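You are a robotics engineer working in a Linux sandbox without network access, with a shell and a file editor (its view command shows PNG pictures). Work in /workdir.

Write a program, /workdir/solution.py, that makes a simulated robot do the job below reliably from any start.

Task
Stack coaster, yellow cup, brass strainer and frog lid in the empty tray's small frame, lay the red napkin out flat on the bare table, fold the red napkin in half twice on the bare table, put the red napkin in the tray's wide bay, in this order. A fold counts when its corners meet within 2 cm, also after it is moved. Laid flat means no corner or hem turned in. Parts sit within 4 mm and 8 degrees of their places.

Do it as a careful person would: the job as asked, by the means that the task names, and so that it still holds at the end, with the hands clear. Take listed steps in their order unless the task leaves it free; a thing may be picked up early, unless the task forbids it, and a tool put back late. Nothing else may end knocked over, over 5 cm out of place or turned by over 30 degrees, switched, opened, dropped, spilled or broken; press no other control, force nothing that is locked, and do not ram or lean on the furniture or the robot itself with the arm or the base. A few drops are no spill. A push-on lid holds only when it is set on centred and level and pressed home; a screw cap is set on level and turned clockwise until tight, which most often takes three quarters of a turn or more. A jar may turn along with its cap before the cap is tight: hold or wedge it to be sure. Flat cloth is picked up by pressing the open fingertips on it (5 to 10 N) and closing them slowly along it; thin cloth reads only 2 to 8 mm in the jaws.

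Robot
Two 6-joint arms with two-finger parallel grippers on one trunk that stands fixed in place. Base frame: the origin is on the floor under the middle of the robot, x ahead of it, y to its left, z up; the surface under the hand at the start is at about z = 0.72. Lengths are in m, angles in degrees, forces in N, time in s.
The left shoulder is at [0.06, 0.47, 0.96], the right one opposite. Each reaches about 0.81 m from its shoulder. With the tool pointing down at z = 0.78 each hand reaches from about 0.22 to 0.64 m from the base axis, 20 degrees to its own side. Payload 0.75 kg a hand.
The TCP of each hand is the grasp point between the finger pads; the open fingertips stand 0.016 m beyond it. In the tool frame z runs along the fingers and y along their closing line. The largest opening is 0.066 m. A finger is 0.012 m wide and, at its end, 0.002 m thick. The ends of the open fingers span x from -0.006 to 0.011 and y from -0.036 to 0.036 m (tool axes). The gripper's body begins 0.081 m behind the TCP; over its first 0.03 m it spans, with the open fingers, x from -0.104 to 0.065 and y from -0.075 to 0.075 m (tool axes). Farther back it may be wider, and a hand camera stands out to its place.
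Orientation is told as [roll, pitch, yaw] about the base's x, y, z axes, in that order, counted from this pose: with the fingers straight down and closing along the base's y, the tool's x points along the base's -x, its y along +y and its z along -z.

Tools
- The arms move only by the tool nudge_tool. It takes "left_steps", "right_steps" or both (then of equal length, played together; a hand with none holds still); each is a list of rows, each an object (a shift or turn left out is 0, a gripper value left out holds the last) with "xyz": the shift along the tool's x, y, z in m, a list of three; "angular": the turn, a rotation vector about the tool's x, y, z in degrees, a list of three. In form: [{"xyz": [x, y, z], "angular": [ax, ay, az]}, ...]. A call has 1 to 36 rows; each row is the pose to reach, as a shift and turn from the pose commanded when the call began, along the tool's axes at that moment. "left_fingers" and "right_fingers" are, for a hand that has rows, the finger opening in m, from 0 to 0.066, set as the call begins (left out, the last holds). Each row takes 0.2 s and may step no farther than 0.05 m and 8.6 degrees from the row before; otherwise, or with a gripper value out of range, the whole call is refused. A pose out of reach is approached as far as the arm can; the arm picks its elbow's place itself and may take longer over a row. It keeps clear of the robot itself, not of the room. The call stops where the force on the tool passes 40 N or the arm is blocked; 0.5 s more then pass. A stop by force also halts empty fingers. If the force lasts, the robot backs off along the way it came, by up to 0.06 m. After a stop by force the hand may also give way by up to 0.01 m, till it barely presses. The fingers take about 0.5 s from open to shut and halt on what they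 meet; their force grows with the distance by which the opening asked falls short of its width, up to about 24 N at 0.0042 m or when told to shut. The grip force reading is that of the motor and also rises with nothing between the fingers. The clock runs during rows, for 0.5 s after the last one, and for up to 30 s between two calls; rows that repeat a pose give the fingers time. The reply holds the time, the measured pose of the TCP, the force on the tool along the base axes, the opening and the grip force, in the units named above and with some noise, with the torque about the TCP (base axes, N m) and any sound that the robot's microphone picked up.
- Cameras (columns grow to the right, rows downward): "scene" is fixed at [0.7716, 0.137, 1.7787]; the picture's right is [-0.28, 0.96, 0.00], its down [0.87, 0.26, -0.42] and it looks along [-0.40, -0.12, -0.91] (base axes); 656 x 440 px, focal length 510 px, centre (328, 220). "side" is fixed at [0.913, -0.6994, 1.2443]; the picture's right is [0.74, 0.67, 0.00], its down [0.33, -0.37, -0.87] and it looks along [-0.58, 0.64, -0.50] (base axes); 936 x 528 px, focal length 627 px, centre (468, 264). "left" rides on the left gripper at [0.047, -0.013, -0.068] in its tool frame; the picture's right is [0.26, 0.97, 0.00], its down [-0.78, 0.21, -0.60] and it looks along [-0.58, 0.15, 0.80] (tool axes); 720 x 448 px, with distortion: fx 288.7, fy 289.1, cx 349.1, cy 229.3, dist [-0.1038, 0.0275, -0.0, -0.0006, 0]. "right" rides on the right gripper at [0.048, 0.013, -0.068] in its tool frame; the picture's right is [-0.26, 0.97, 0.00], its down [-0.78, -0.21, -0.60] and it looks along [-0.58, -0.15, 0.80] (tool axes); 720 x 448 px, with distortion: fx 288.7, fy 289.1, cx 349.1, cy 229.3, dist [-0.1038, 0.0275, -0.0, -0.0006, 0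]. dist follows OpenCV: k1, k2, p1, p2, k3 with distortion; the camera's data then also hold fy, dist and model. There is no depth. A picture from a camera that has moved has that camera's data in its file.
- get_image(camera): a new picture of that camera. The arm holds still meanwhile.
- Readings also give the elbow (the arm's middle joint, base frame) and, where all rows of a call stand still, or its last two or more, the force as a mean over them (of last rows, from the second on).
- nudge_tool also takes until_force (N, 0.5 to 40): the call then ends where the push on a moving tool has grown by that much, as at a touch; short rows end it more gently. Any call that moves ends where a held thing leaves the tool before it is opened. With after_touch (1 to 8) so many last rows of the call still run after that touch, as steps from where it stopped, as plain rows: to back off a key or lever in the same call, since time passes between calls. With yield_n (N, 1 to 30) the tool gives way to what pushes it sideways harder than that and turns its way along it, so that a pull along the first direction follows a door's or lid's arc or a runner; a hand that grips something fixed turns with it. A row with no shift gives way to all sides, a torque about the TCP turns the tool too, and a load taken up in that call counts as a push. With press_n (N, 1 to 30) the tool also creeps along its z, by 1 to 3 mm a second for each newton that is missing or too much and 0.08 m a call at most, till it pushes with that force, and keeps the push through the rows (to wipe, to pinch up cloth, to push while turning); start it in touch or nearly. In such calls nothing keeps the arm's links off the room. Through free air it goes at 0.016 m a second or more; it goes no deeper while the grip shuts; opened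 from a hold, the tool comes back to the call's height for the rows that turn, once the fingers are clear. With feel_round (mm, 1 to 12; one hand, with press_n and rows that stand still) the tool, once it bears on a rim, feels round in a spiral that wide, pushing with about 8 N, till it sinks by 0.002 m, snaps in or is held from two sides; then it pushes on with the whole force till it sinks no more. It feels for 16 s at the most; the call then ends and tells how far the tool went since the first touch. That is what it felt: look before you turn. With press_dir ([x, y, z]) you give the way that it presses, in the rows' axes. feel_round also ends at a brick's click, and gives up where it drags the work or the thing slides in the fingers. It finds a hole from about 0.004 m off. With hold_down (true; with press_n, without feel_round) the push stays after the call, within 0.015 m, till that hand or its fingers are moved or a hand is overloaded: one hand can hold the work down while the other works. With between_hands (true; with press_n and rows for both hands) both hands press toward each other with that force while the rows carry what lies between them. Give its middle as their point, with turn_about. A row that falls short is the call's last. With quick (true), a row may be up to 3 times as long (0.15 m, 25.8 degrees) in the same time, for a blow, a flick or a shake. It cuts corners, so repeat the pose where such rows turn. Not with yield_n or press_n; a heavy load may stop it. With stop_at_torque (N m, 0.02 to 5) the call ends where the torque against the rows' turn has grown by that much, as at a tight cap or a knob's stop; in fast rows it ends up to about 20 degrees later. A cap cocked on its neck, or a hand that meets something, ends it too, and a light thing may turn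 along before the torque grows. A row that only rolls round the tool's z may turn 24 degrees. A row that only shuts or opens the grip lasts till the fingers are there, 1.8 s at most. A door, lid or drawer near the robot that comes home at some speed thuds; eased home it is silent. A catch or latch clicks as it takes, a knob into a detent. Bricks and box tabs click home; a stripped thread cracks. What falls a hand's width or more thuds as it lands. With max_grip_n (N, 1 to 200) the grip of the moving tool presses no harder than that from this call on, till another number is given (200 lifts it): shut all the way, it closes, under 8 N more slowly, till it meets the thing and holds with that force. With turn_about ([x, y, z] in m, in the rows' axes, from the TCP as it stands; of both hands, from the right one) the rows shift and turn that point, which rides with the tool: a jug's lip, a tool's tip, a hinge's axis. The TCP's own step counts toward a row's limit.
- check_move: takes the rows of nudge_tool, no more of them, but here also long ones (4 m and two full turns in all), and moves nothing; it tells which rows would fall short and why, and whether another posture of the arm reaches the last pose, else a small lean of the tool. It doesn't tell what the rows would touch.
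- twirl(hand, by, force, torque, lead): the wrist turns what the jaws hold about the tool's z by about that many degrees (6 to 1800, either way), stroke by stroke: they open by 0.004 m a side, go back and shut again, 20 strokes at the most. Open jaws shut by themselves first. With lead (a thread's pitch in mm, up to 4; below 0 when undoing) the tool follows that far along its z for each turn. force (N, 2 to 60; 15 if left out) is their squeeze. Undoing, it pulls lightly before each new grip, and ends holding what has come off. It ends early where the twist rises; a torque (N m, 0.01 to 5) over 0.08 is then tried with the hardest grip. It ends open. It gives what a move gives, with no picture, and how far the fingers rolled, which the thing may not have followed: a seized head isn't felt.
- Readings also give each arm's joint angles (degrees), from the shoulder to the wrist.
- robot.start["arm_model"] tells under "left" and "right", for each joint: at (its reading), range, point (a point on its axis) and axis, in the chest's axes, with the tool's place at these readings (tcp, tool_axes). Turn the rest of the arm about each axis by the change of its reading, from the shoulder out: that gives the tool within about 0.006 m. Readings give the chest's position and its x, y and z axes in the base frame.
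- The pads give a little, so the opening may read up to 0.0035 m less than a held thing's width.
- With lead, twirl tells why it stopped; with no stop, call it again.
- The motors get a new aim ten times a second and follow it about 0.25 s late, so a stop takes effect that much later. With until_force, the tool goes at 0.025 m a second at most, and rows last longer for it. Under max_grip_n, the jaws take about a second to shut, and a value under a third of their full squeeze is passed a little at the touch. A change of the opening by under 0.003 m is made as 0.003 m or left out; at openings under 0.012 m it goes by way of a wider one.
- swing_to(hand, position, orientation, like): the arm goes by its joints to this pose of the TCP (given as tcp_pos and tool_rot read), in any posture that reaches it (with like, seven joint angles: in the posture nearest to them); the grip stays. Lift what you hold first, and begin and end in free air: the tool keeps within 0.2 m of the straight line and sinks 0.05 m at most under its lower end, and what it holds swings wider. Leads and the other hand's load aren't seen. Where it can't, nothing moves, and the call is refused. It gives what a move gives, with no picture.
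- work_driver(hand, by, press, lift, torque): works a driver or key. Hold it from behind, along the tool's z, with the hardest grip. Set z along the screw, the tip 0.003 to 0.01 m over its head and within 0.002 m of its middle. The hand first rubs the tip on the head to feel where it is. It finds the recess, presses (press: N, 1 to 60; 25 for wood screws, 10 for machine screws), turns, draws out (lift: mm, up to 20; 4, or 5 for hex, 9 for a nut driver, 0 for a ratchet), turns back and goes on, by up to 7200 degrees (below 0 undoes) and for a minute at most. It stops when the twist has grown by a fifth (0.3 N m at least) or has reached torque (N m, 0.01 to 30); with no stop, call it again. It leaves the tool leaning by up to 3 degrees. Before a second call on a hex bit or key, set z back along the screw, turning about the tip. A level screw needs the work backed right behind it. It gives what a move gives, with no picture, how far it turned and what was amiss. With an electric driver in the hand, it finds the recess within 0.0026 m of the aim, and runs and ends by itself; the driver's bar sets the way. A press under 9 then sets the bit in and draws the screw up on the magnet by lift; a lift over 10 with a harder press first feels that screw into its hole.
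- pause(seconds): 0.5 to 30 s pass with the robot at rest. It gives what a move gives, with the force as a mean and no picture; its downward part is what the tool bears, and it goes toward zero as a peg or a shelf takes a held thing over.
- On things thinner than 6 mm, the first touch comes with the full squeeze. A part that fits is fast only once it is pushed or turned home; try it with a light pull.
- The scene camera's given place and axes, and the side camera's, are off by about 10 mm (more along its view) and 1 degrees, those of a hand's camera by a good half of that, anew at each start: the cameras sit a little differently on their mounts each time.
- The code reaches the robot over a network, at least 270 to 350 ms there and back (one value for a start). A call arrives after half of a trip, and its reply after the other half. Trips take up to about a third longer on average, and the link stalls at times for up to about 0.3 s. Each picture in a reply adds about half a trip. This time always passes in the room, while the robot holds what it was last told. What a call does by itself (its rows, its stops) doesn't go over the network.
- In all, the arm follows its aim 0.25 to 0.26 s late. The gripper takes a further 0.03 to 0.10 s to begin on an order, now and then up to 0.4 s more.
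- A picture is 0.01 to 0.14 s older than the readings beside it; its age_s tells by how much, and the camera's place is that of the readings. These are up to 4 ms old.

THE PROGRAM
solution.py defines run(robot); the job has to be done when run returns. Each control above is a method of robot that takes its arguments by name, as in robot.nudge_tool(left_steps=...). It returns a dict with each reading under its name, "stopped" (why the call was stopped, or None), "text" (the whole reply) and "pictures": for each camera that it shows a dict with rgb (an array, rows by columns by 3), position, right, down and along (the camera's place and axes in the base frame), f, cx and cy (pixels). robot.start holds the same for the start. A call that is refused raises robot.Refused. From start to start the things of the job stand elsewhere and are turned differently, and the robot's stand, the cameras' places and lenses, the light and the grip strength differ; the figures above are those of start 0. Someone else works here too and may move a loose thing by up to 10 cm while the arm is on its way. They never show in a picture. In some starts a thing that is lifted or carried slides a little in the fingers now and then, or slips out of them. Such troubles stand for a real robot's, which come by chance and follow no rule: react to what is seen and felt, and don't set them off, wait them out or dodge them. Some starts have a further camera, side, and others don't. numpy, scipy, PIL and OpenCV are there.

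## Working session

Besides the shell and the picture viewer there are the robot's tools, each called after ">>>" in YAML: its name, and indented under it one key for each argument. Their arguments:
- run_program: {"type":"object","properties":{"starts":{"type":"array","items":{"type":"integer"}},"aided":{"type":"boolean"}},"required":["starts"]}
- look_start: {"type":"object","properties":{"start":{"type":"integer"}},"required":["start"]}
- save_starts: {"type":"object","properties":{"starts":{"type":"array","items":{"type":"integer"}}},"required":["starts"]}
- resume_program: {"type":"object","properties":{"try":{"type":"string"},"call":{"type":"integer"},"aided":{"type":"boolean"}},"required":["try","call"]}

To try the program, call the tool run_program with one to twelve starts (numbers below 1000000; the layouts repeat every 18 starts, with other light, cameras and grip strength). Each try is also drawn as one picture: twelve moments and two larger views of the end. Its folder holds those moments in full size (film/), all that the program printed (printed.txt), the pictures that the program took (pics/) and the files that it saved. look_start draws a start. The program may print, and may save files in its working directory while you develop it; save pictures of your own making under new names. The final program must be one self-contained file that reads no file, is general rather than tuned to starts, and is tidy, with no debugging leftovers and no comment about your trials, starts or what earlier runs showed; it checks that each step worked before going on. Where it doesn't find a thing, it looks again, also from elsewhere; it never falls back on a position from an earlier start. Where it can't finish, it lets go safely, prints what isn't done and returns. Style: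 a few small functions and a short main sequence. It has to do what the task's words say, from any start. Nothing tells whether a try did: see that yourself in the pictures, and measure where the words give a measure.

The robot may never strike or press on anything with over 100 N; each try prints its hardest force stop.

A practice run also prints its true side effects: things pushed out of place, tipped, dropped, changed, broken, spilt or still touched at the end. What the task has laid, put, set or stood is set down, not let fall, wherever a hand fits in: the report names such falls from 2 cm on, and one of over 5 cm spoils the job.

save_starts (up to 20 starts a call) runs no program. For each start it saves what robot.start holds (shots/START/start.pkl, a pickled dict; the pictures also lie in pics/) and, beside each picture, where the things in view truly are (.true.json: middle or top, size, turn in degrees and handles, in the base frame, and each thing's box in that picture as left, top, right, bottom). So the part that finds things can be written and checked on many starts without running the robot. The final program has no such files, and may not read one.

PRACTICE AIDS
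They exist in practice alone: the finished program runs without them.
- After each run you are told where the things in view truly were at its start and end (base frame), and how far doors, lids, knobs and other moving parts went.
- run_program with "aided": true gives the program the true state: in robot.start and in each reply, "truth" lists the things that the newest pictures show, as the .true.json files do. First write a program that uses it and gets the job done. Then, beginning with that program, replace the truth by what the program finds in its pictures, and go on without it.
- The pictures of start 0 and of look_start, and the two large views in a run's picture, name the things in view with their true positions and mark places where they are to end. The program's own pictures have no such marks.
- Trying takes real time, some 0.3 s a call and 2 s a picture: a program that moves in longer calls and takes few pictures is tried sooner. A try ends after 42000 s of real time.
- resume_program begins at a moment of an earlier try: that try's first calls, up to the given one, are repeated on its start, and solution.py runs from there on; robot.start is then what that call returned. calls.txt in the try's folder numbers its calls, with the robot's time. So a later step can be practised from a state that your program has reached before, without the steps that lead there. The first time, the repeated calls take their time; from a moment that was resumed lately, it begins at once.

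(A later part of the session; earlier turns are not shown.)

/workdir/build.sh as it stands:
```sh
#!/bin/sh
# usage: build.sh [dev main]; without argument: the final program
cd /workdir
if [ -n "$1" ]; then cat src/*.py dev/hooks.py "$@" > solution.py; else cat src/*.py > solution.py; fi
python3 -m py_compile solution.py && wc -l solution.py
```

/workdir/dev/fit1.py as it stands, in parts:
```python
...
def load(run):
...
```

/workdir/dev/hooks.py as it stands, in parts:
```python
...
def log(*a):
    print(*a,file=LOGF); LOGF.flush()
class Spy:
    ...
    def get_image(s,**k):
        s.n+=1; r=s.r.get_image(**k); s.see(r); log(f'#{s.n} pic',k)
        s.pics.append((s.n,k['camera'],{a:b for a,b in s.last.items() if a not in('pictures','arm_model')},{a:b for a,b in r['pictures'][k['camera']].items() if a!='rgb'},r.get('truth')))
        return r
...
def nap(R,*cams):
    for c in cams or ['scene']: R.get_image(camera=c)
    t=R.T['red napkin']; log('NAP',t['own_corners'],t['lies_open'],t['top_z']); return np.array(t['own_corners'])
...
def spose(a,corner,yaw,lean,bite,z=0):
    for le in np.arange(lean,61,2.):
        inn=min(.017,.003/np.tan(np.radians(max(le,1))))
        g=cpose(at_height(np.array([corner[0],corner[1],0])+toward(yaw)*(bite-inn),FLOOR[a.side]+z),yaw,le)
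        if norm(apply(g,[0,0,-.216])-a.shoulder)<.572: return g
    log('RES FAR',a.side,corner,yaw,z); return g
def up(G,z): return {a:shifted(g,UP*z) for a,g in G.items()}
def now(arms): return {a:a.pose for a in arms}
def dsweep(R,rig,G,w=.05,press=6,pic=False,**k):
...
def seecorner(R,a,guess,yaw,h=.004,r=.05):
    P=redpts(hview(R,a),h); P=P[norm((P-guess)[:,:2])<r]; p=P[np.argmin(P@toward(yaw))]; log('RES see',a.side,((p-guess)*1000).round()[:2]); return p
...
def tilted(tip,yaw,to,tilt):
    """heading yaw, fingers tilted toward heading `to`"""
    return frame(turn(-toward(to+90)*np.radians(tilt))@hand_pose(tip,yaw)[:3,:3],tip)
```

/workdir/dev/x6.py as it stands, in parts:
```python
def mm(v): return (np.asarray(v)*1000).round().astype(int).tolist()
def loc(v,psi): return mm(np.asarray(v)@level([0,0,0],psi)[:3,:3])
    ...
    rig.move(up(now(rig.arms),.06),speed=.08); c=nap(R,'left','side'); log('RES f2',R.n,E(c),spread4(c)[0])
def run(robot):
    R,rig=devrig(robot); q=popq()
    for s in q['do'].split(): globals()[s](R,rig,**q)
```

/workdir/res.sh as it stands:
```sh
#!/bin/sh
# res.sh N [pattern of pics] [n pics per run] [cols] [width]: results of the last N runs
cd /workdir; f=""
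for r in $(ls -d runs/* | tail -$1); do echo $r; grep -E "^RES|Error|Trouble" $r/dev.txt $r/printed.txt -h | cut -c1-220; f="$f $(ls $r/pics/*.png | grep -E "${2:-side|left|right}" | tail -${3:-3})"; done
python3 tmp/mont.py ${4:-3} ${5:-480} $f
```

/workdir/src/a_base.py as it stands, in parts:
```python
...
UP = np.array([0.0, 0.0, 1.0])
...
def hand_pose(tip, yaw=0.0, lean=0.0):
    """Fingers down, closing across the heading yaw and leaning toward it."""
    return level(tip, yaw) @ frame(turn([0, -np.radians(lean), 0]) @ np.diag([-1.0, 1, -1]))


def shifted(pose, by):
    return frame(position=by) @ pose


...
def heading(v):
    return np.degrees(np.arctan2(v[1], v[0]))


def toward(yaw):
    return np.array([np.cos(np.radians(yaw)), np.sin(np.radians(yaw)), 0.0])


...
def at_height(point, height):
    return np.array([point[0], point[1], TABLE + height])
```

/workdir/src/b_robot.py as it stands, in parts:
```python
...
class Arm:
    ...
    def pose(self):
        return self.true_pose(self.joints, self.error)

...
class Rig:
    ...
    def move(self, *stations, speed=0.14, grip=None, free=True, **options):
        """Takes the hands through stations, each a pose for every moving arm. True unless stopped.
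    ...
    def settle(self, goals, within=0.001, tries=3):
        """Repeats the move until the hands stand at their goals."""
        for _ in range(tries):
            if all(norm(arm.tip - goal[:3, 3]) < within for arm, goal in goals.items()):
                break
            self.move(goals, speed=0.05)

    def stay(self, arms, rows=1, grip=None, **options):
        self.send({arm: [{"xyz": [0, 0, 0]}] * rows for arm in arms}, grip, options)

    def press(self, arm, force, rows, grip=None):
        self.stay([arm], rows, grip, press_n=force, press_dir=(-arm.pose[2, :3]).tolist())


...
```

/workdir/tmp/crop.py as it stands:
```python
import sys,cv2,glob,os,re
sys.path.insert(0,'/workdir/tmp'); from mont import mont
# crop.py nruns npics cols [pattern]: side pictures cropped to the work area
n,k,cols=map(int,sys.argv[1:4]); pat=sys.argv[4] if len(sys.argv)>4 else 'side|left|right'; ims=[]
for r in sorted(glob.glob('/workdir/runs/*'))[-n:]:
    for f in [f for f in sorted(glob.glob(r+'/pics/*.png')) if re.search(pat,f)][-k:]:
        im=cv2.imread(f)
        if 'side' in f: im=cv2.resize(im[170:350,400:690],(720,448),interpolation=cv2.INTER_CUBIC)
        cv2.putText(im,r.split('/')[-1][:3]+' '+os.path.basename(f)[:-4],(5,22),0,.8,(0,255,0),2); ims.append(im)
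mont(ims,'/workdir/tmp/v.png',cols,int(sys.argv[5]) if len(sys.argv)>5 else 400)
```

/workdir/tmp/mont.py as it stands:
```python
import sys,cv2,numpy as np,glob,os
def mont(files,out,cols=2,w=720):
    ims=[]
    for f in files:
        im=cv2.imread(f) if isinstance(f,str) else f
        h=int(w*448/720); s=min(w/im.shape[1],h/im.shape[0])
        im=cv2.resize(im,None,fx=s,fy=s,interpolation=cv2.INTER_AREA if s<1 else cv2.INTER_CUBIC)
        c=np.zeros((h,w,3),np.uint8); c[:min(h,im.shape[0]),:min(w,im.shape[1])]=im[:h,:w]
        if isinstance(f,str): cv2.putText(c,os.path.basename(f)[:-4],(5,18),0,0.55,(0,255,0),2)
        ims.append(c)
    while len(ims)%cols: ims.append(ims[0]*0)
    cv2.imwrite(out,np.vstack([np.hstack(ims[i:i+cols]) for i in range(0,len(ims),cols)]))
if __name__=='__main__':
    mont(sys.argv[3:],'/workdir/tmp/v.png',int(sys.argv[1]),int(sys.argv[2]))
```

View /workdir/tmp/v.png

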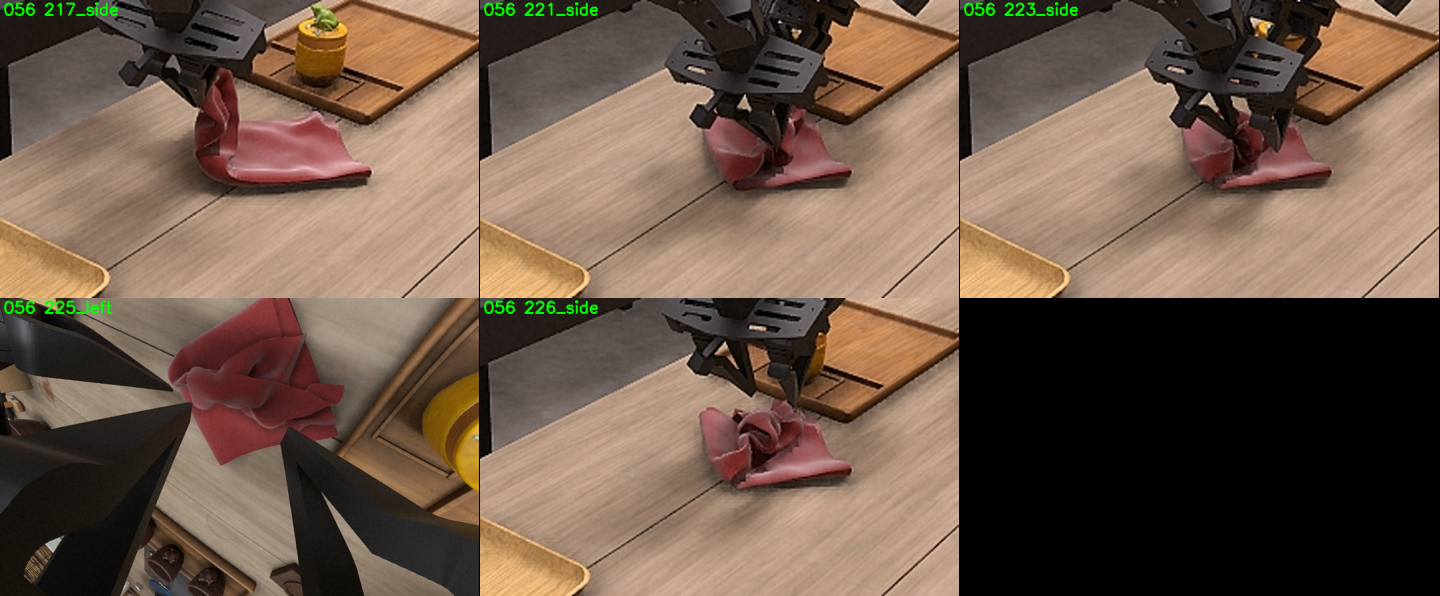

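```bash
cd /workdir
python3 - <<'EOF'
s=open('dev/x6.py').read()
s=s.replace("def run(robot):",'''def rolled(a,low,h,tilt,w,cam=1):
    """lower fingertip at low, pointing toward heading h"""
    v=toward(h)*np.cos(np.radians(tilt))+UP*np.sin(np.radians(tilt))
    return tilted(np.array(low)+v*(w/2+.002),h+90*cam,h,tilt)
def scoop(R,rig,a,edge,h,tilt=50,w=.03,cam=1,out=.015,deep=.025,force=4,pics=True):
    P=lambda d,z=0:rolled(a,at_height(np.array([*edge[:2],0])+toward(h)*d,FLOOR[a.side]+z),h,tilt,w,cam)
    rig.move({a:P(-out,.06)},{a:P(-out,.02)},grip=w); rig.move({a:P(-out,.003)},speed=.05); rig.settle({a:P(-out,.003)},tries=1)
    rig.press(a,force,3); log('RES touch',a.side,mm(a.tip-P(-out)[:3,3]))
    if pics: R.get_image(camera=a.side)
    rig.move({a:shifted(a.pose,toward(h)*(out+deep))},speed=.04,free=False,press_n=force,press_dir=(-a.pose[2,:3]).tolist()); log('RES slid',mm(a.tip-P(deep)[:3,3]))
    if pics: R.get_image(camera=a.side)
    rig.stay([a],1,0); log('RES shut',a.width)
    if pics: R.get_image(camera=a.side)
def s1(R,rig,tilt=50,hd=-90,along=.02,**k):
    L,A=rig.arms; c=nap(R); D=c[3]; psi=heading(c[0]-c[3]); u=toward(psi)
    rig.move(up(now(rig.arms),.05),{L:hand_pose([.30,.05,.88],0,20),A:hand_pose([.30,-.2,.88],90,10)})
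    scoop(R,rig,L,D+u*along,psi+hd,tilt,cam=1); c=nap(R,'side'); log('RES D',mm(c[2]-D),mm(c[3]-D))
    rig.move(up(now([L]),.04)); c=nap(R,'side'); log('RES D up',mm(c[2]-D),mm(c[3]-D))
def s2(R,rig,tilt=45,hd=60,along=.03,**k):
    L,A=rig.arms; c=nap(R); D=c[3]; psi=heading(c[0]-c[3]); u=toward(psi); M=np.array([.357,-.13,.722])
    rig.move(up(now(rig.arms),.05),{L:hand_pose([.30,.15,.88],0,20),A:hand_pose([.30,-.2,.88],90,10)})
    scoop(R,rig,A,M+u*along,psi+hd,tilt,w=.04,cam=-1); c=nap(R,'side')
    rig.move(up(now([A]),.05)); c=nap(R,'side','left'); log('RES D',mm(c[2]-D),mm(c[3]-D))
def run(robot):''')
open('dev/x6.py','w').write(s)
EOF
printf "%s\n" "dict(do='s1',tilt=55)" "dict(do='s2',tilt=42,hd=90,along=.06)" > dev/q.txt; ./build.sh dev/x6.py; grep -E "sweep right|#[0-9]+ .*right_fingers.: 0.0" runs/056_start0/dev.txt | head -3 | cut -c1-250
```

```text
503 solution.py
#2 t=267.5 rt=72 21 {'left_fingers': 0.064, 'right_fingers': 0.064} l:[0.2996, -0.0281, 0.7972][-1.1, -29.3, 8.6] F[0.1, -1.3, 2.4] w0.0645 r:[0.383, -0.0969, 0.8021][0.9, -32.4, 90.3] F[2.0, 0.7, 4.0] w0.064  
#4 t=269.6 rt=75 3 {'left_fingers': 0.064, 'right_fingers': 0.064} l:[0.3004, -0.0264, 0.763][-0.9, -27.6, 9.6] F[-2.5, 9.9, 3.2] w0.0645 r:[0.3622, -0.0955, 0.7618][0.8, -30.3, 90.6] F[-4.3, -4.5, 3.9] w0.064  
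#9 t=286.3 rt=121 2 {'press_n': 6, 'press_dir': [0.5079951504782025, 0.0018169592274355447, 0.8613580125300945], 'right_fingers': 0.0} r:[0.3728, -0.0977, 0.7395][0.4, -31.0, 89.8] F[-1.5, -3.9, 8.9] w0.0024  ['left_mean force: [-1.12, -0.25, 8.54]',
```

>>> resume_program:
  try: "055_start0"
  call: 166
  aided: true

```text
start 0: the program crashed; ended at 268 s after 3 calls; force stops 0; side effects: cup lotus was pushed out of place; dish frog was pushed out of place; cup carved was pushed out of place; picture: runs/057_start0/film.png
truly, at the start (base frame, m): wooden coaster middle [0.597, 0.286, 0.728], turned 164.0 degrees; yellow guest cup middle [0.587, 0.156, 0.745], turned 103.0 degrees; brass strainer middle [0.428, 0.124, 0.736], turned 94.0 degrees; frog lid middle [0.366, 0.035, 0.737], turned -45.0 degrees; red napkin middle [0.399, -0.296, 0.738], its own corners [[0.318, -0.228, 0.749], [0.323, -0.365, 0.748], [0.481, -0.365, 0.725], [0.466, -0.215, 0.73]], 31% lying open; bare table top [0.493, 0.04, 0.72], turned -90.0 degrees; tray's wide bay top [0.385, 0.364, 0.726], turned -90.0 degrees; guest tray middle [0.385, 0.32, 0.728], turned -90.0 degrees; bamboo dish middle [0.401, -0.297, 0.731], turned -86.0 degrees; spare wooden slat middle [0.692, 0.385, 0.886], turned -90.0 degrees; white-rimmed tasting cup middle [0.795, 0.153, 0.754], turned -160.0 degrees
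truly, at the end (base frame, m): wooden coaster middle [0.665, 0.268, 0.728], turned 167.0 degrees; yellow guest cup middle [0.387, 0.229, 0.751], turned 134.0 degrees; brass strainer middle [0.387, 0.229, 0.77], turned 136.0 degrees; frog lid middle [0.387, 0.228, 0.797], turned 10.0 degrees; red napkin middle [0.407, 0.03, 0.724], its own corners [[0.445, 0.179, 0.721], [0.443, 0.171, 0.722], [0.269, -0.027, 0.726], [0.274, -0.034, 0.721]], 51% lying open; bare table top [0.493, 0.04, 0.72], turned -90.0 degrees; tray's wide bay top [0.385, 0.364, 0.726], turned -90.0 degrees; bamboo dish middle [0.402, -0.297, 0.731], turned -86.0 degrees; guest tray middle [0.385, 0.32, 0.728], turned -90.0 degrees
Traceback (most recent call last):
  File "solution.py", line 503, in run
    for s in q['do'].split(): globals()[s](R,rig,**q)
                              ~~~~~~~~~~~~^^^^^^^^^^^
  File "solution.py", line 494, in s1
    scoop(R,rig,L,D+u*along,psi+hd,tilt,cam=1); c=nap(R,'side'); log('RES D',mm(c[2]-D),mm(c[3]-D))
    ~~~~~^^^^^^^^^^^^^^^^^^^^^^^^^^^^^^^^^^^^^
  File "solution.py", line 484, in scoop
    rig.move({a:P(-out,.06)},{a:P(-out,.02)},grip=w); rig.move({a:P(-out,.003)},speed=.05); rig.settle({a:P(-out,.003)},tries=1)
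    ~~~~~~~~^^^^^^^^^^^^^^^^^^^^^^^^^^^^^^^^^^^^^^^^
  File "solution.py", line 343, in _spy_move
    pre={a:(a.joints.copy(),a.play.copy()) for a in st[0]}; ok=_move(self,*st,**k)
                                                               ~~~~~^^^^^^^^^^^^^^
  File "solution.py", line 193, in move
    if not self.send({arm: [arm.row(q) for q, _ in plan] for arm, plan in part.items()}, grip, options):
           ~~~~~~~~~^^^^^^^^^^^^^^^^^^^^^^^^^^^^^^^^^^^^^^^^^^^^^^^^^^^^^^^^^^^^^^^^^^^^^^^^^^^^^^^^^^^
  File "solution.py", line 208, in send
    reply = self.robot.nudge_tool(**call)
  File "solution.py", line 320, in nudge_tool
    s.n+=1; r=s.r.nudge_tool(**k); s.see(r); s.last=r
              ~~~~~~~~~~~~~~^^^^^
Refused: row 11 steps farther than a row can; nothing moved
```

>>> resume_program:
  try: "055_start0"
  call: 166
  aided: true

```text
start 0: the program ran to its end; ended at 282 s after 14 calls; force stops 0; side effects: cup lotus was pushed out of place; dish frog was pushed out of place; cup carved was pushed out of place; guest napkin is still touched; picture: runs/058_start0/film.png
truly, at the start (base frame, m): wooden coaster middle [0.597, 0.286, 0.728], turned 164.0 degrees; yellow guest cup middle [0.587, 0.156, 0.745], turned 103.0 degrees; brass strainer middle [0.428, 0.124, 0.736], turned 94.0 degrees; frog lid middle [0.366, 0.035, 0.737], turned -45.0 degrees; red napkin middle [0.399, -0.296, 0.738], its own corners [[0.318, -0.228, 0.749], [0.323, -0.365, 0.748], [0.481, -0.365, 0.725], [0.466, -0.215, 0.73]], 31% lying open; bare table top [0.493, 0.04, 0.72], turned -90.0 degrees; tray's wide bay top [0.385, 0.364, 0.726], turned -90.0 degrees; guest tray middle [0.385, 0.32, 0.728], turned -90.0 degrees; bamboo dish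 middle [0.401, -0.297, 0.731], turned -86.0 degrees; spare wooden slat middle [0.692, 0.385, 0.886], turned -90.0 degrees; white-rimmed tasting cup middle [0.795, 0.153, 0.754], turned -160.0 degrees
truly, at the end (base frame, m): wooden coaster middle [0.665, 0.268, 0.728], turned 167.0 degrees; yellow guest cup middle [0.387, 0.229, 0.751], turned 134.0 degrees; brass strainer middle [0.387, 0.229, 0.77], turned 136.0 degrees; frog lid middle [0.387, 0.228, 0.797], turned 10.0 degrees; red napkin middle [0.396, 0.024, 0.736], its own corners [[0.453, 0.166, 0.721], [0.45, 0.158, 0.722], [0.263, -0.035, 0.721], [0.271, -0.041, 0.721]], 45% lying open; bare table top [0.493, 0.04, 0.72], turned -90.0 degrees; tray's wide bay top [0.385, 0.364, 0.726], turned -90.0 degrees; bamboo dish middle [0.402, -0.297, 0.731], turned -86.0 degrees; guest tray middle [0.385, 0.32, 0.728], turned -90.0 degrees; moss-glazed tasting cup middle [0.799, -0.031, 0.754], turned 150.0 degrees
```

```bash
cd /workdir && ./res.sh 2 >tmp/o.txt; cat tmp/o.txt; python3 tmp/crop.py 2 6 4 'side|left|right' 450
```

```text
runs/057_start0
RES Q dict(do='s1',tilt=55)
runs/058_start0
RES Q dict(do='s2',tilt=42,hd=90,along=.06)
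RES touch right [0, 0, 0]
RES slid [29, -18, 0]
RES shut 0.0022
RES D [-11, -1, 0] [-3, -7, 0]
```

View /workdir/tmp/v.png

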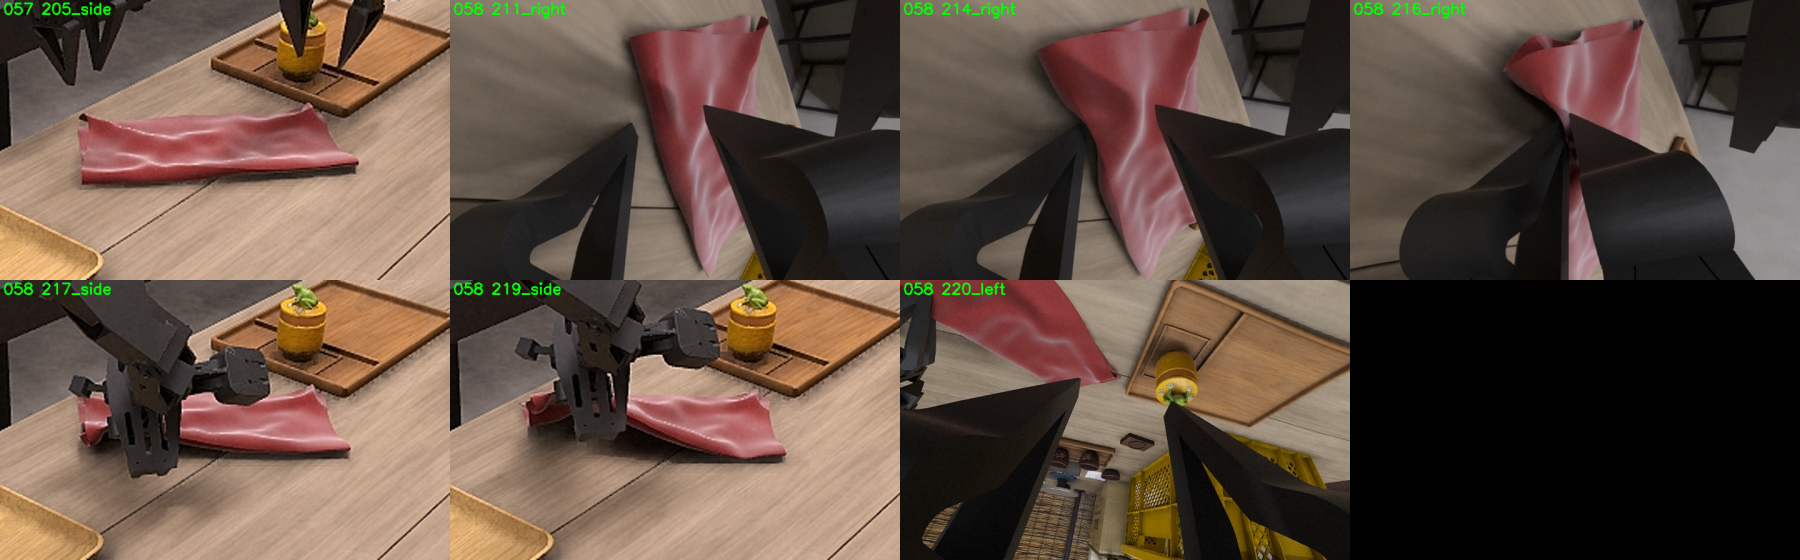

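```bash
cd /workdir && cut -c1-330 runs/058_start0/dev.txt | tail -22; python3 - <<'EOF'
import pickle,numpy as np
s=pickle.load(open('shots/0/start.pkl','rb'))
for side in ('left','right'):
    m=s['arm_model'][side]; print(side,m['range'],np.round(m['point'],3).tolist(),np.round(m['axis'],2).tolist(),m['at'])
EOF
```

```text
#3 t=271.0 rt=8 13 {'right_fingers': 0.04} r:[0.4045, -0.0852, 0.7672][42.9, 0.5, 46.2] F[-9.7, -6.4, 3.8] w0.04  
   miss r [ 0.8  1.6 -0.6]
#4 t=272.3 rt=9 2 {} r:[0.4035, -0.0865, 0.751][42.9, 0.5, 46.4] F[-8.9, -5.5, 3.9] w0.04  
   miss r [-0.2  0.5  0.4]
#5 t=273.8 rt=10 3 {'press_n': 4, 'press_dir': [-0.0005561766355308209, -0.6709348058884167, 0.7415161339546315]} r:[0.4041, -0.0867, 0.7478][43.1, 0.7, 46.3] F[-13.1, -11.4, 13.3] w0.0386  ['left_mean force: [0.84, -0.98, -3.57]', 'right_mean force: [-10.92, -8.1, 8.44]']
RES touch right [0, 0, 0]
#6 pic {'camera': 'right'}
#7 t=276.1 rt=13 5 {'press_n': 4, 'press_dir': [-0.0038451149169211234, -0.6736809661105982, 0.7390122942086732]} r:[0.401, -0.0809, 0.7482][42.2, -0.3, 42.7] F[11.8, -5.6, 10.0] w0.0397  
   miss r [ 28.3 -18.2   0.1]
RES slid [29, -18, 0]
#8 pic {'camera': 'right'}
#9 t=277.9 rt=19 1 {'right_fingers': 0.0} r:[0.3723, -0.0567, 0.7483][42.6, -0.5, 46.4] F[-0.2, 0.3, 3.3] w0.0022  ['left_mean force: [1.16, -1.57, -2.87]', 'right_mean force: [0.87, 0.67, 2.64]']
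RES shut 0.0022
#10 pic {'camera': 'right'}
#11 pic {'camera': 'side'}
NAP [[0.451, 0.178, 0.721], [0.449, 0.17, 0.722], [0.26, -0.02, 0.722], [0.266, -0.025, 0.721]] 0.47 0.753
#12 t=280.3 rt=29 2 {} r:[0.3681, -0.0575, 0.7845][42.4, -0.1, 46.7] F[8.5, 6.3, -6.5] w0.0022  
   miss r [ -4.2  -1.6 -14.2]
#13 pic {'camera': 'side'}
#14 pic {'camera': 'left'}
NAP [[0.453, 0.166, 0.721], [0.45, 0.158, 0.722], [0.263, -0.035, 0.721], [0.271, -0.041, 0.721]] 0.45 0.789
RES D [-11, -1, 0] [-3, -7, 0]
left [[-175.0, 175.0], [-104.0, 70.0], [0.0, 0.0], [2.0, 178.0], [-175.0, 175.0], [-105.0, 126.0], [-175.0, 175.0]] [[0.06, 0.47, -0.048], [0.06, 0.47, 0.0], [0.06, 0.47, 0.0], [0.184, 0.347, 0.251], [0.324, 0.21, 0.209], [0.393, 0.141, 0.189], [0.392, 0.142, 0.084]] [[0.0, 0.0, -1.0], [0.7, 0.71, 0.0], [0.0, 0.0, 0.0], [0.7, 0.71, 0.0], [-0.7, 0.69, 0.21], [0.7, 0.71, -0.0], [0.01, -0.01, 1.0]] [44.61, 23.66, 0.0, 78.32, 0.06, 78.89, 44.29]
right [[-175.0, 175.0], [-104.0, 70.0], [0.0, 0.0], [2.0, 178.0], [-175.0, 175.0], [-105.0, 126.0], [-175.0, 175.0]] [[0.06, -0.47, -0.048], [0.06, -0.47, 0.0], [0.06, -0.47, 0.0], [0.136, -0.375, 0.281], [0.261, -0.219, 0.286], [0.324, -0.142, 0.289], [0.323, -0.143, 0.184]] [[0.0, 0.0, 1.0], [-0.78, 0.63, 0.0], [0.0, 0.0, 0.0], [-0.78, 0.63, 0.0], [0.63, 0.78, 0.03], [-0.78, 0.63, -0.0], [-0.01, -0.01, -1.0]] [51.24, 12.16, 0.0, 76.3, -0.06, 92.4, 50.99]
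```

```bash
cd /workdir
python3 - <<'EOF'
s=open('dev/x6.py').read()
s=s.replace("def run(robot):",'''def h2a(R,rig,**k):
    L,A=rig.arms; c=nap(R); D=c[3]; psi=heading(c[0]-c[3]); M=D+toward(psi-90)*.135
    G={A:spose(A,M,psi+45,30,.022)}; rig.move(up(now(rig.arms),.04))
    rig.move({L:rolled(L,at_height(D-toward(psi-45)*.03,.06),psi-45,45,.04,-1),A:up(G,.06)[A]},grip=.05); M=seecorner(R,A,M,psi+45)
    G={A:spose(A,M,psi+45,30,.02)}
    if not dsweep(R,rig,G,.055): raise Trouble
    log('RES h2a',R.n,psi,D,M,A.tip)
def h2b(R,rig,zs=(.05,.08,.11,.14),**k):
    L,A=rig.arms; c=nap(R); D=c[3]; psi=51; g=A.pose; n=toward(psi+90); u=toward(psi)
    rig.move({L:rolled(L,at_height(D-toward(psi-45)*.02-n*.02,.02),psi-45,45,.04,-1)},grip=.04)
    for z in zs:
        rig.move({A:shifted(g,UP*z+n*(.125-np.sqrt(max(.125**2-z*z,.06**2)))+u*z*.15)},speed=.08); c=nap(R,'left','side'); log('RES z',z,loc(c[2]-D,psi),loc(c[3]-D,psi),'free',loc(c[0]-D,psi),loc(c[1]-D,psi))
def run(robot):''')
open('dev/x6.py','w').write(s)
EOF
printf "%s\n" "dict(do='h2a h2b')" > dev/q.txt; ./build.sh dev/x6.py
```

```text
515 solution.py
```

>>> resume_program:
  try: "055_start0"
  call: 166
  aided: true

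```text
start 0: the program ran to its end; ended at 291 s after 22 calls; force stops 0; side effects: cup lotus was pushed out of place; dish frog was pushed out of place; cup carved was pushed out of place; guest napkin is still touched; picture: runs/059_start0/film.png
truly, at the start (base frame, m): wooden coaster middle [0.597, 0.286, 0.728], turned 164.0 degrees; yellow guest cup middle [0.587, 0.156, 0.745], turned 103.0 degrees; brass strainer middle [0.428, 0.124, 0.736], turned 94.0 degrees; frog lid middle [0.366, 0.035, 0.737], turned -45.0 degrees; red napkin middle [0.399, -0.296, 0.738], its own corners [[0.318, -0.228, 0.749], [0.323, -0.365, 0.748], [0.481, -0.365, 0.725], [0.466, -0.215, 0.73]], 31% lying open; bare table top [0.493, 0.04, 0.72], turned -90.0 degrees; tray's wide bay top [0.385, 0.364, 0.726], turned -90.0 degrees; guest tray middle [0.385, 0.32, 0.728], turned -90.0 degrees; bamboo dish middle [0.401, -0.297, 0.731], turned -86.0 degrees; spare wooden slat middle [0.692, 0.385, 0.886], turned -90.0 degrees; white-rimmed tasting cup middle [0.795, 0.153, 0.754], turned -160.0 degrees
truly, at the end (base frame, m): wooden coaster middle [0.665, 0.268, 0.728], turned 167.0 degrees; yellow guest cup middle [0.387, 0.229, 0.751], turned 134.0 degrees; brass strainer middle [0.387, 0.229, 0.77], turned 136.0 degrees; frog lid middle [0.387, 0.228, 0.797], turned 10.0 degrees; red napkin middle [0.374, 0.024, 0.772], its own corners [[0.44, 0.139, 0.721], [0.434, 0.131, 0.722], [0.306, -0.052, 0.776], [0.32, -0.052, 0.791]], 31% lying open; bare table top [0.493, 0.04, 0.72], turned -90.0 degrees; tray's wide bay top [0.385, 0.364, 0.726], turned -90.0 degrees; bamboo dish middle [0.402, -0.297, 0.731], turned -86.0 degrees; guest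 tray middle [0.385, 0.32, 0.728], turned -90.0 degrees
```

```bash
cd /workdir && ./res.sh 1 >tmp/o.txt; cat tmp/o.txt; python3 tmp/crop.py 1 8 4 'side|left' 450
```

```text
runs/059_start0
RES Q dict(do='h2a h2b')
RES see right [-14.   3.]
RES sweep right [ 1. -1. -0.] [ 3. -0. -1.] [ 7.  1. -1.] w 0.0054
RES h2a 8 51.241914347415054 [ 0.274 -0.034  0.721] [ 0.365  -0.1151  0.724 ] [ 0.3695 -0.0899  0.7298]
RES z 0.05 [-3, 13, 0] [-3, -3, 0] free [276, 2, 0] [267, 0, 1]
RES z 0.08 [7, -19, 0] [30, -50, 0] free [274, 0, 0] [264, -2, 1]
RES z 0.11 [13, -15, 21] [22, -30, 33] free [265, -12, 0] [255, -12, 1]
RES z 0.14 [11, -25, 55] [20, -35, 70] free [244, -9, 0] [234, -9, 1]
```

View /workdir/tmp/v.png

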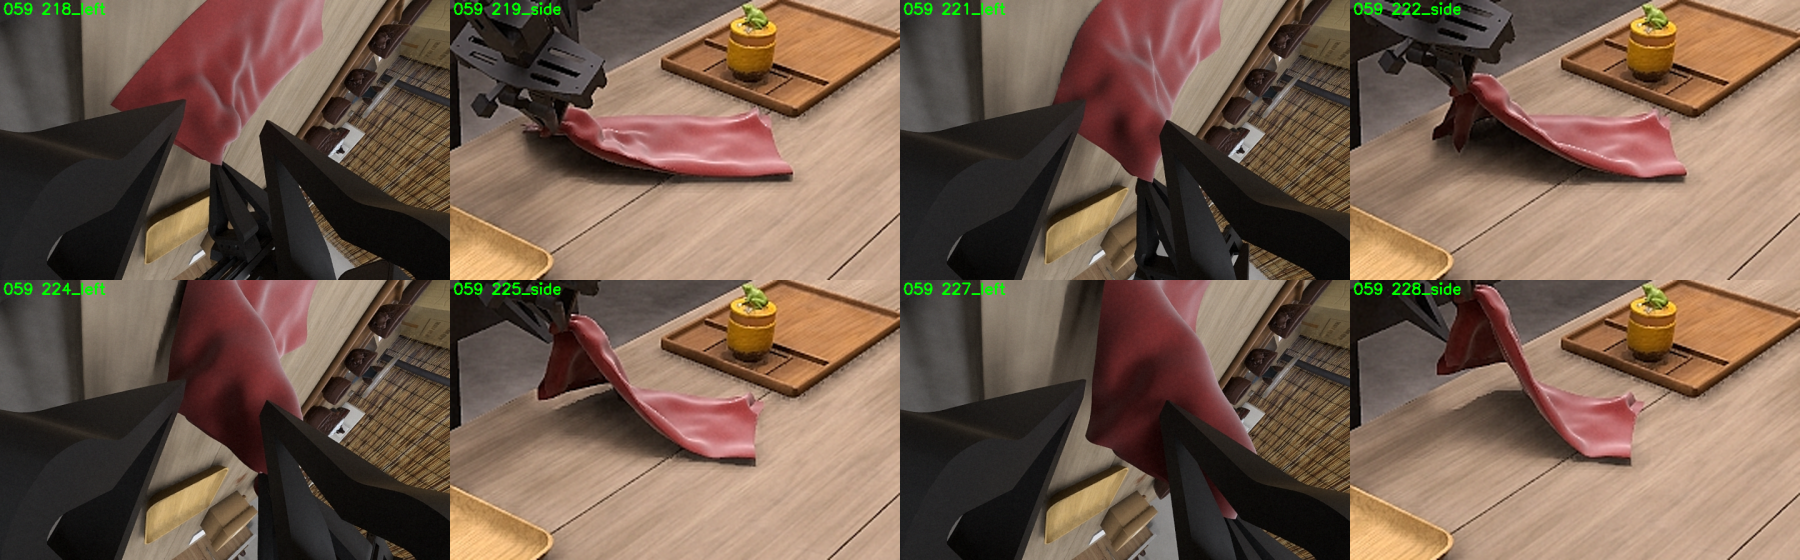

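```bash
cd /workdir
printf "%s\n" "dict(do='g2b',psi=49,yaw=0,zrel=.018,short=.02,wipe=.04,zw=.016,op=.03,wide=.006)" "dict(do='g2b',psi=49,yaw=60,zrel=.018,short=.02,wipe=0,op=.04,wide=.008,pitch=25)" > dev/q.txt; ./build.sh dev/x6.py
```

```text
515 solution.py
```

>>> resume_program:
  try: "056_start0"
  call: 178
  aided: true

```text
start 0: the program ran to its end; ended at 305 s after 11 calls; force stops 0; side effects: cup lotus was pushed out of place; dish frog was pushed out of place; cup carved was pushed out of place; picture: runs/060_start0/film.png
truly, at the start (base frame, m): wooden coaster middle [0.597, 0.286, 0.728], turned 164.0 degrees; yellow guest cup middle [0.587, 0.156, 0.745], turned 103.0 degrees; brass strainer middle [0.428, 0.124, 0.736], turned 94.0 degrees; frog lid middle [0.366, 0.035, 0.737], turned -45.0 degrees; red napkin middle [0.399, -0.296, 0.738], its own corners [[0.318, -0.228, 0.749], [0.323, -0.365, 0.748], [0.481, -0.365, 0.725], [0.466, -0.215, 0.73]], 31% lying open; bare table top [0.493, 0.04, 0.72], turned -90.0 degrees; tray's wide bay top [0.385, 0.364, 0.726], turned -90.0 degrees; guest tray middle [0.385, 0.32, 0.728], turned -90.0 degrees; bamboo dish middle [0.401, -0.297, 0.731], turned -86.0 degrees; spare wooden slat middle [0.692, 0.385, 0.886], turned -90.0 degrees; white-rimmed tasting cup middle [0.795, 0.153, 0.754], turned -160.0 degrees
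truly, at the end (base frame, m): wooden coaster middle [0.665, 0.268, 0.728], turned 167.0 degrees; yellow guest cup middle [0.384, 0.23, 0.751], turned 133.0 degrees; brass strainer middle [0.383, 0.23, 0.77], turned 132.0 degrees; frog lid middle [0.381, 0.23, 0.797], turned 6.0 degrees; red napkin middle [0.462, 0.109, 0.729], its own corners [[0.448, 0.179, 0.721], [0.435, 0.179, 0.721], [0.413, 0.143, 0.75], [0.419, 0.129, 0.734]], 21% lying open; bare table top [0.493, 0.04, 0.72], turned -90.0 degrees; tray's wide bay top [0.385, 0.364, 0.726], turned -90.0 degrees; guest tray middle [0.385, 0.32, 0.728], turned -90.0 degrees; white-rimmed tasting cup middle [0.795, 0.153, 0.754], turned -160.0 degrees; moss-glazed tasting cup middle [0.799, -0.031, 0.754], turned 150.0 degrees; wooden tea tray middle [0.815, 0.015, 0.73], turned -91.0 degrees; pitted tasting cup middle [0.827, 0.057, 0.756], turned 175.0 degrees; spare wooden slat middle [0.688, 0.399, 0.885], turned -92.0 degrees; black tasting cup middle [0.824, -0.13, 0.756], turned 125.0 degrees; white tea cup middle [0.697, 0.472, 0.872], turned 143.0 degrees; bamboo dish middle [0.402, -0.297, 0.731], turned -86.0 degrees
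truly, parts that move: tea scale tare button slides from 0 (shut) to 2 (open) mm: -0 at the start, -0 to -0 on the way, -0 at the end
```

>>> resume_program:
  try: "056_start0"
  call: 178
  aided: true

```text
start 0: the program ran to its end; ended at 302 s after 9 calls; force stops 0; side effects: cup lotus was pushed out of place; dish frog was pushed out of place; cup carved was pushed out of place; picture: runs/061_start0/film.png
truly, at the start (base frame, m): wooden coaster middle [0.597, 0.286, 0.728], turned 164.0 degrees; yellow guest cup middle [0.587, 0.156, 0.745], turned 103.0 degrees; brass strainer middle [0.428, 0.124, 0.736], turned 94.0 degrees; frog lid middle [0.366, 0.035, 0.737], turned -45.0 degrees; red napkin middle [0.399, -0.296, 0.738], its own corners [[0.318, -0.228, 0.749], [0.323, -0.365, 0.748], [0.481, -0.365, 0.725], [0.466, -0.215, 0.73]], 31% lying open; bare table top [0.493, 0.04, 0.72], turned -90.0 degrees; tray's wide bay top [0.385, 0.364, 0.726], turned -90.0 degrees; guest tray middle [0.385, 0.32, 0.728], turned -90.0 degrees; bamboo dish middle [0.401, -0.297, 0.731], turned -86.0 degrees; spare wooden slat middle [0.692, 0.385, 0.886], turned -90.0 degrees; white-rimmed tasting cup middle [0.795, 0.153, 0.754], turned -160.0 degrees
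truly, at the end (base frame, m): wooden coaster middle [0.665, 0.268, 0.728], turned 167.0 degrees; yellow guest cup middle [0.387, 0.229, 0.751], turned 134.0 degrees; brass strainer middle [0.387, 0.229, 0.77], turned 136.0 degrees; frog lid middle [0.387, 0.228, 0.797], turned 11.0 degrees; red napkin middle [0.456, 0.097, 0.729], its own corners [[0.449, 0.175, 0.721], [0.441, 0.17, 0.721], [0.428, 0.175, 0.728], [0.422, 0.142, 0.732]], 22% lying open; bare table top [0.493, 0.04, 0.72], turned -90.0 degrees; tray's wide bay top [0.385, 0.364, 0.726], turned -90.0 degrees; guest tray middle [0.385, 0.32, 0.728], turned -90.0 degrees; white-rimmed tasting cup middle [0.795, 0.153, 0.754], turned -160.0 degrees; moss-glazed tasting cup middle [0.799, -0.031, 0.754], turned 150.0 degrees; wooden tea tray middle [0.815, 0.015, 0.73], turned -91.0 degrees; pitted tasting cup middle [0.827, 0.057, 0.756], turned 175.0 degrees; spare wooden slat middle [0.688, 0.399, 0.885], turned -92.0 degrees; black tasting cup middle [0.824, -0.13, 0.756], turned 125.0 degrees; bamboo dish middle [0.402, -0.297, 0.731], turned -86.0 degrees; white tea cup middle [0.697, 0.472, 0.872], turned 143.0 degrees
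```

```bash
cd /workdir && ./res.sh 2 >tmp/o.txt; cat tmp/o.txt; python3 tmp/crop.py 2 4 4 'side|left' 450
```

```text
runs/060_start0
RES Q dict(do='g2b',psi=49,yaw=0,zrel=.018,short=.02,wipe=.04,zw=.016,op=.03,wide=.006)
RES held [[8, -1, 1], [-1, 1, 1], [-23, 2, 49], [-29, -5, 35]]
RES open [[10, 1, 1], [1, 4, 1], [-23, 12, 43], [-45, -5, 22]]
RES f2 11 [[12, -1, 1], [3, 9, 1], [-38, 2, 30], [-45, -12, 14]] 59.0
runs/061_start0
RES Q dict(do='g2b',psi=49,yaw=60,zrel=.018,short=.02,wipe=0,op=.04,wide=.008,pitch=25)
RES held [[6, 0, 1], [-4, 1, 1], [-7, 3, 35], [-31, -13, 21]]
RES open [[9, -3, 1], [-1, -1, 2], [4, 2, 24], [-24, -8, 17]]
RES f2 9 [[10, -4, 1], [1, -1, 1], [-4, 12, 8], [-33, -5, 12]] 44.0
```

View /workdir/tmp/v.png

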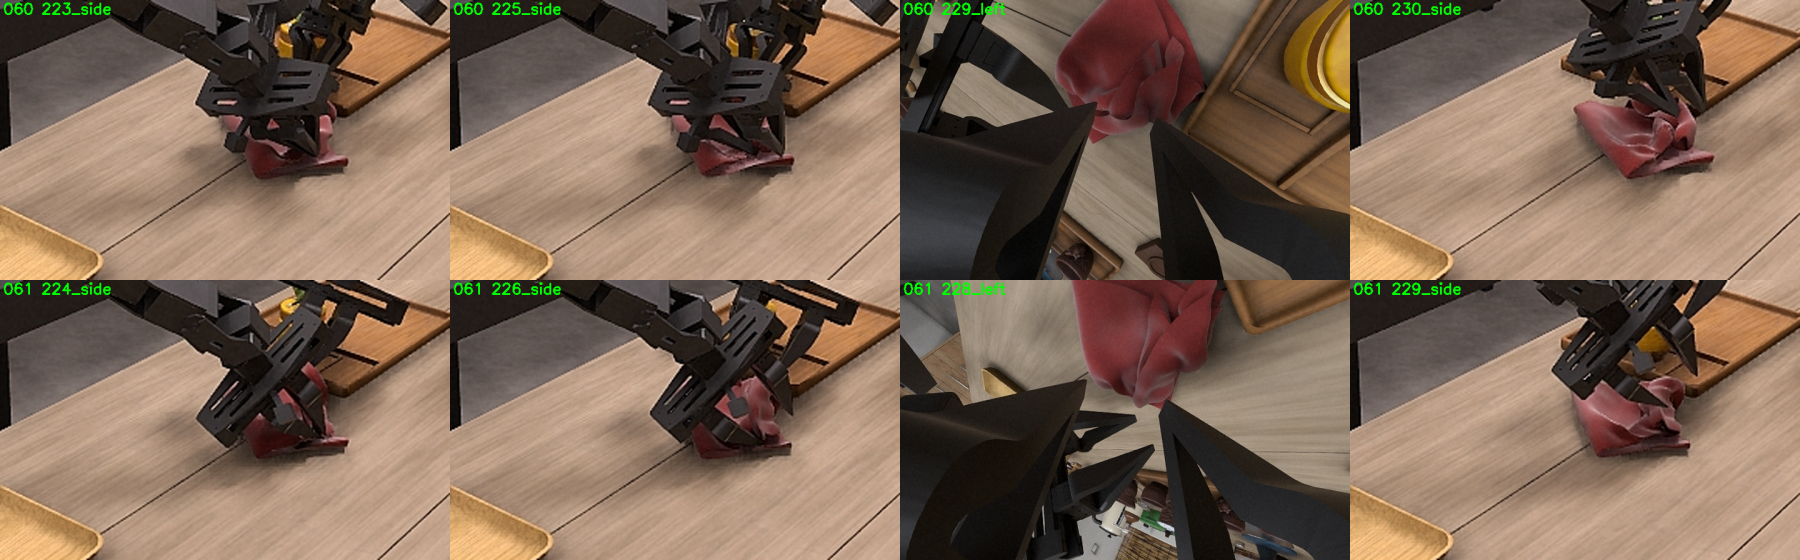

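```bash
cd /workdir
python3 - <<'EOF'
s=open('dev/x6.py').read()
s=s.replace("def run(robot):",'''def k2a(R,rig,tilt=35,deep=.004,along=.018,wM=.03,**k):
    L,A=rig.arms; c=nap(R); D=c[3]; psi=heading(c[0]-c[3]); u=toward(psi); n=toward(psi+90); M=np.array([.365,-.115,0])
    P=lambda d,z:rolled(A,at_height(M+u*along+n*d,FLOOR['right']+z),psi+90,tilt,wM,-1)
    rig.move(up(now(rig.arms),.04)); rig.move({L:rolled(L,at_height(D-u*.03-n*.04,.06),psi-45,45,.03,-1),A:P(-.012,.06)},grip=wM)
    rig.move({A:P(-.012,.02)},{A:P(-.012,.001)},speed=.06); rig.settle({A:P(-.012,.001)},tries=1); R.get_image(camera='right')
    rig.move({A:P(deep,.001)},speed=.04); R.get_image(camera='right'); rig.stay([A],1,0); c2=nap(R,'right'); log('RES pinch',A.width,'T-B',loc(c[2]-c[3],psi),loc(c2[2]-c2[3],psi))
    rig.move({A:shifted(A.pose,UP*.04+n*.006)},speed=.06); c2=nap(R,'left','side'); log('RES k2a',R.n,loc(c2[2]-D,psi),loc(c2[3]-D,psi),'tip',loc(A.tip-D,psi))
def k2b(R,rig,psi=51,enter=.07,ins=.022,stop=.018,wD=.034,hd=-45,tiltD=45,**k):
    L,A=rig.arms; c=nap(R); D=c[3]*[1,1,0]; u=toward(psi); n=toward(psi+90)
    P=lambda s,t,z=.001:rolled(L,at_height(D+u*s-n*t,FLOOR['left']+z),psi+hd,tiltD,wD,-1)
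    rig.move({L:P(-.02,enter-.01,.02)},{L:P(-.015,enter-.005)},grip=wD,speed=.08); rig.settle({L:P(-.015,enter-.005)},tries=1); R.get_image(camera='left')
    rig.move({L:P(ins,enter)},speed=.05); R.get_image(camera='left')
    rig.move({L:P(ins,stop+.015)},{L:P(ins-.008,stop)},speed=.04); c2=nap(R,'left'); log('RES slid',loc(c2[2]-D,psi),loc(c2[3]-D,psi))
    rig.stay([L],1,0); c2=nap(R,'left','side'); log('RES k2b',R.n,L.width,'in hand',loc(c2[2]-L.tip,psi),loc(c2[3]-L.tip,psi),'tips',loc(L.tip-D,psi),loc(A.tip-D,psi))
def run(robot):''')
open('dev/x6.py','w').write(s)
EOF
printf "%s\n" "dict(do='k2a k2b')" > dev/q.txt; ./build.sh dev/x6.py
```

```text
529 solution.py
```

>>> resume_program:
  try: "055_start0"
  call: 166
  aided: true

```text
start 0: the program ran to its end; ended at 293 s after 24 calls; force stops 0; side effects: cup lotus was pushed out of place; dish frog was pushed out of place; cup carved was pushed out of place; guest napkin is still touched; picture: runs/062_start0/film.png
truly, at the start (base frame, m): wooden coaster middle [0.597, 0.286, 0.728], turned 164.0 degrees; yellow guest cup middle [0.587, 0.156, 0.745], turned 103.0 degrees; brass strainer middle [0.428, 0.124, 0.736], turned 94.0 degrees; frog lid middle [0.366, 0.035, 0.737], turned -45.0 degrees; red napkin middle [0.399, -0.296, 0.738], its own corners [[0.318, -0.228, 0.749], [0.323, -0.365, 0.748], [0.481, -0.365, 0.725], [0.466, -0.215, 0.73]], 31% lying open; bare table top [0.493, 0.04, 0.72], turned -90.0 degrees; tray's wide bay top [0.385, 0.364, 0.726], turned -90.0 degrees; guest tray middle [0.385, 0.32, 0.728], turned -90.0 degrees; bamboo dish middle [0.401, -0.297, 0.731], turned -86.0 degrees; spare wooden slat middle [0.692, 0.385, 0.886], turned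 -90.0 degrees; white-rimmed tasting cup middle [0.795, 0.153, 0.754], turned -160.0 degrees
truly, at the end (base frame, m): wooden coaster middle [0.665, 0.268, 0.728], turned 167.0 degrees; yellow guest cup middle [0.387, 0.229, 0.751], turned 134.0 degrees; brass strainer middle [0.387, 0.229, 0.77], turned 136.0 degrees; frog lid middle [0.387, 0.228, 0.797], turned 10.0 degrees; red napkin middle [0.387, -0.015, 0.725], its own corners [[0.419, 0.139, 0.721], [0.416, 0.131, 0.722], [0.269, -0.096, 0.723], [0.268, -0.094, 0.721]], 48% lying open; bare table top [0.493, 0.04, 0.72], turned -90.0 degrees; tray's wide bay top [0.385, 0.364, 0.726], turned -90.0 degrees; bamboo dish middle [0.402, -0.297, 0.731], turned -86.0 degrees; guest tray middle [0.385, 0.32, 0.728], turned -90.0 degrees; moss-glazed tasting cup middle [0.799, -0.031, 0.754], turned 150.0 degrees; black tasting cup middle [0.824, -0.13, 0.756], turned 125.0 degrees
```

```bash
cd /workdir && ./res.sh 1 >tmp/o.txt; cat tmp/o.txt; python3 tmp/crop.py 1 10 4 'side|left|right' 450
```

```text
runs/062_start0
RES Q dict(do='k2a k2b')
RES pinch 0.0019 T-B [2, 8, 5] [1, 10, 4]
RES k2a 13 [0, 15, 0] [-1, 7, 0] tip [10, -93, 52]
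RES slid [-47, -37, 723] [-47, -34, 721]
RES k2b 24 0.0 in hand [-87, -5, -13] [-86, -3, -15] tips [37, -37, 736] [-15, -153, 750]
```

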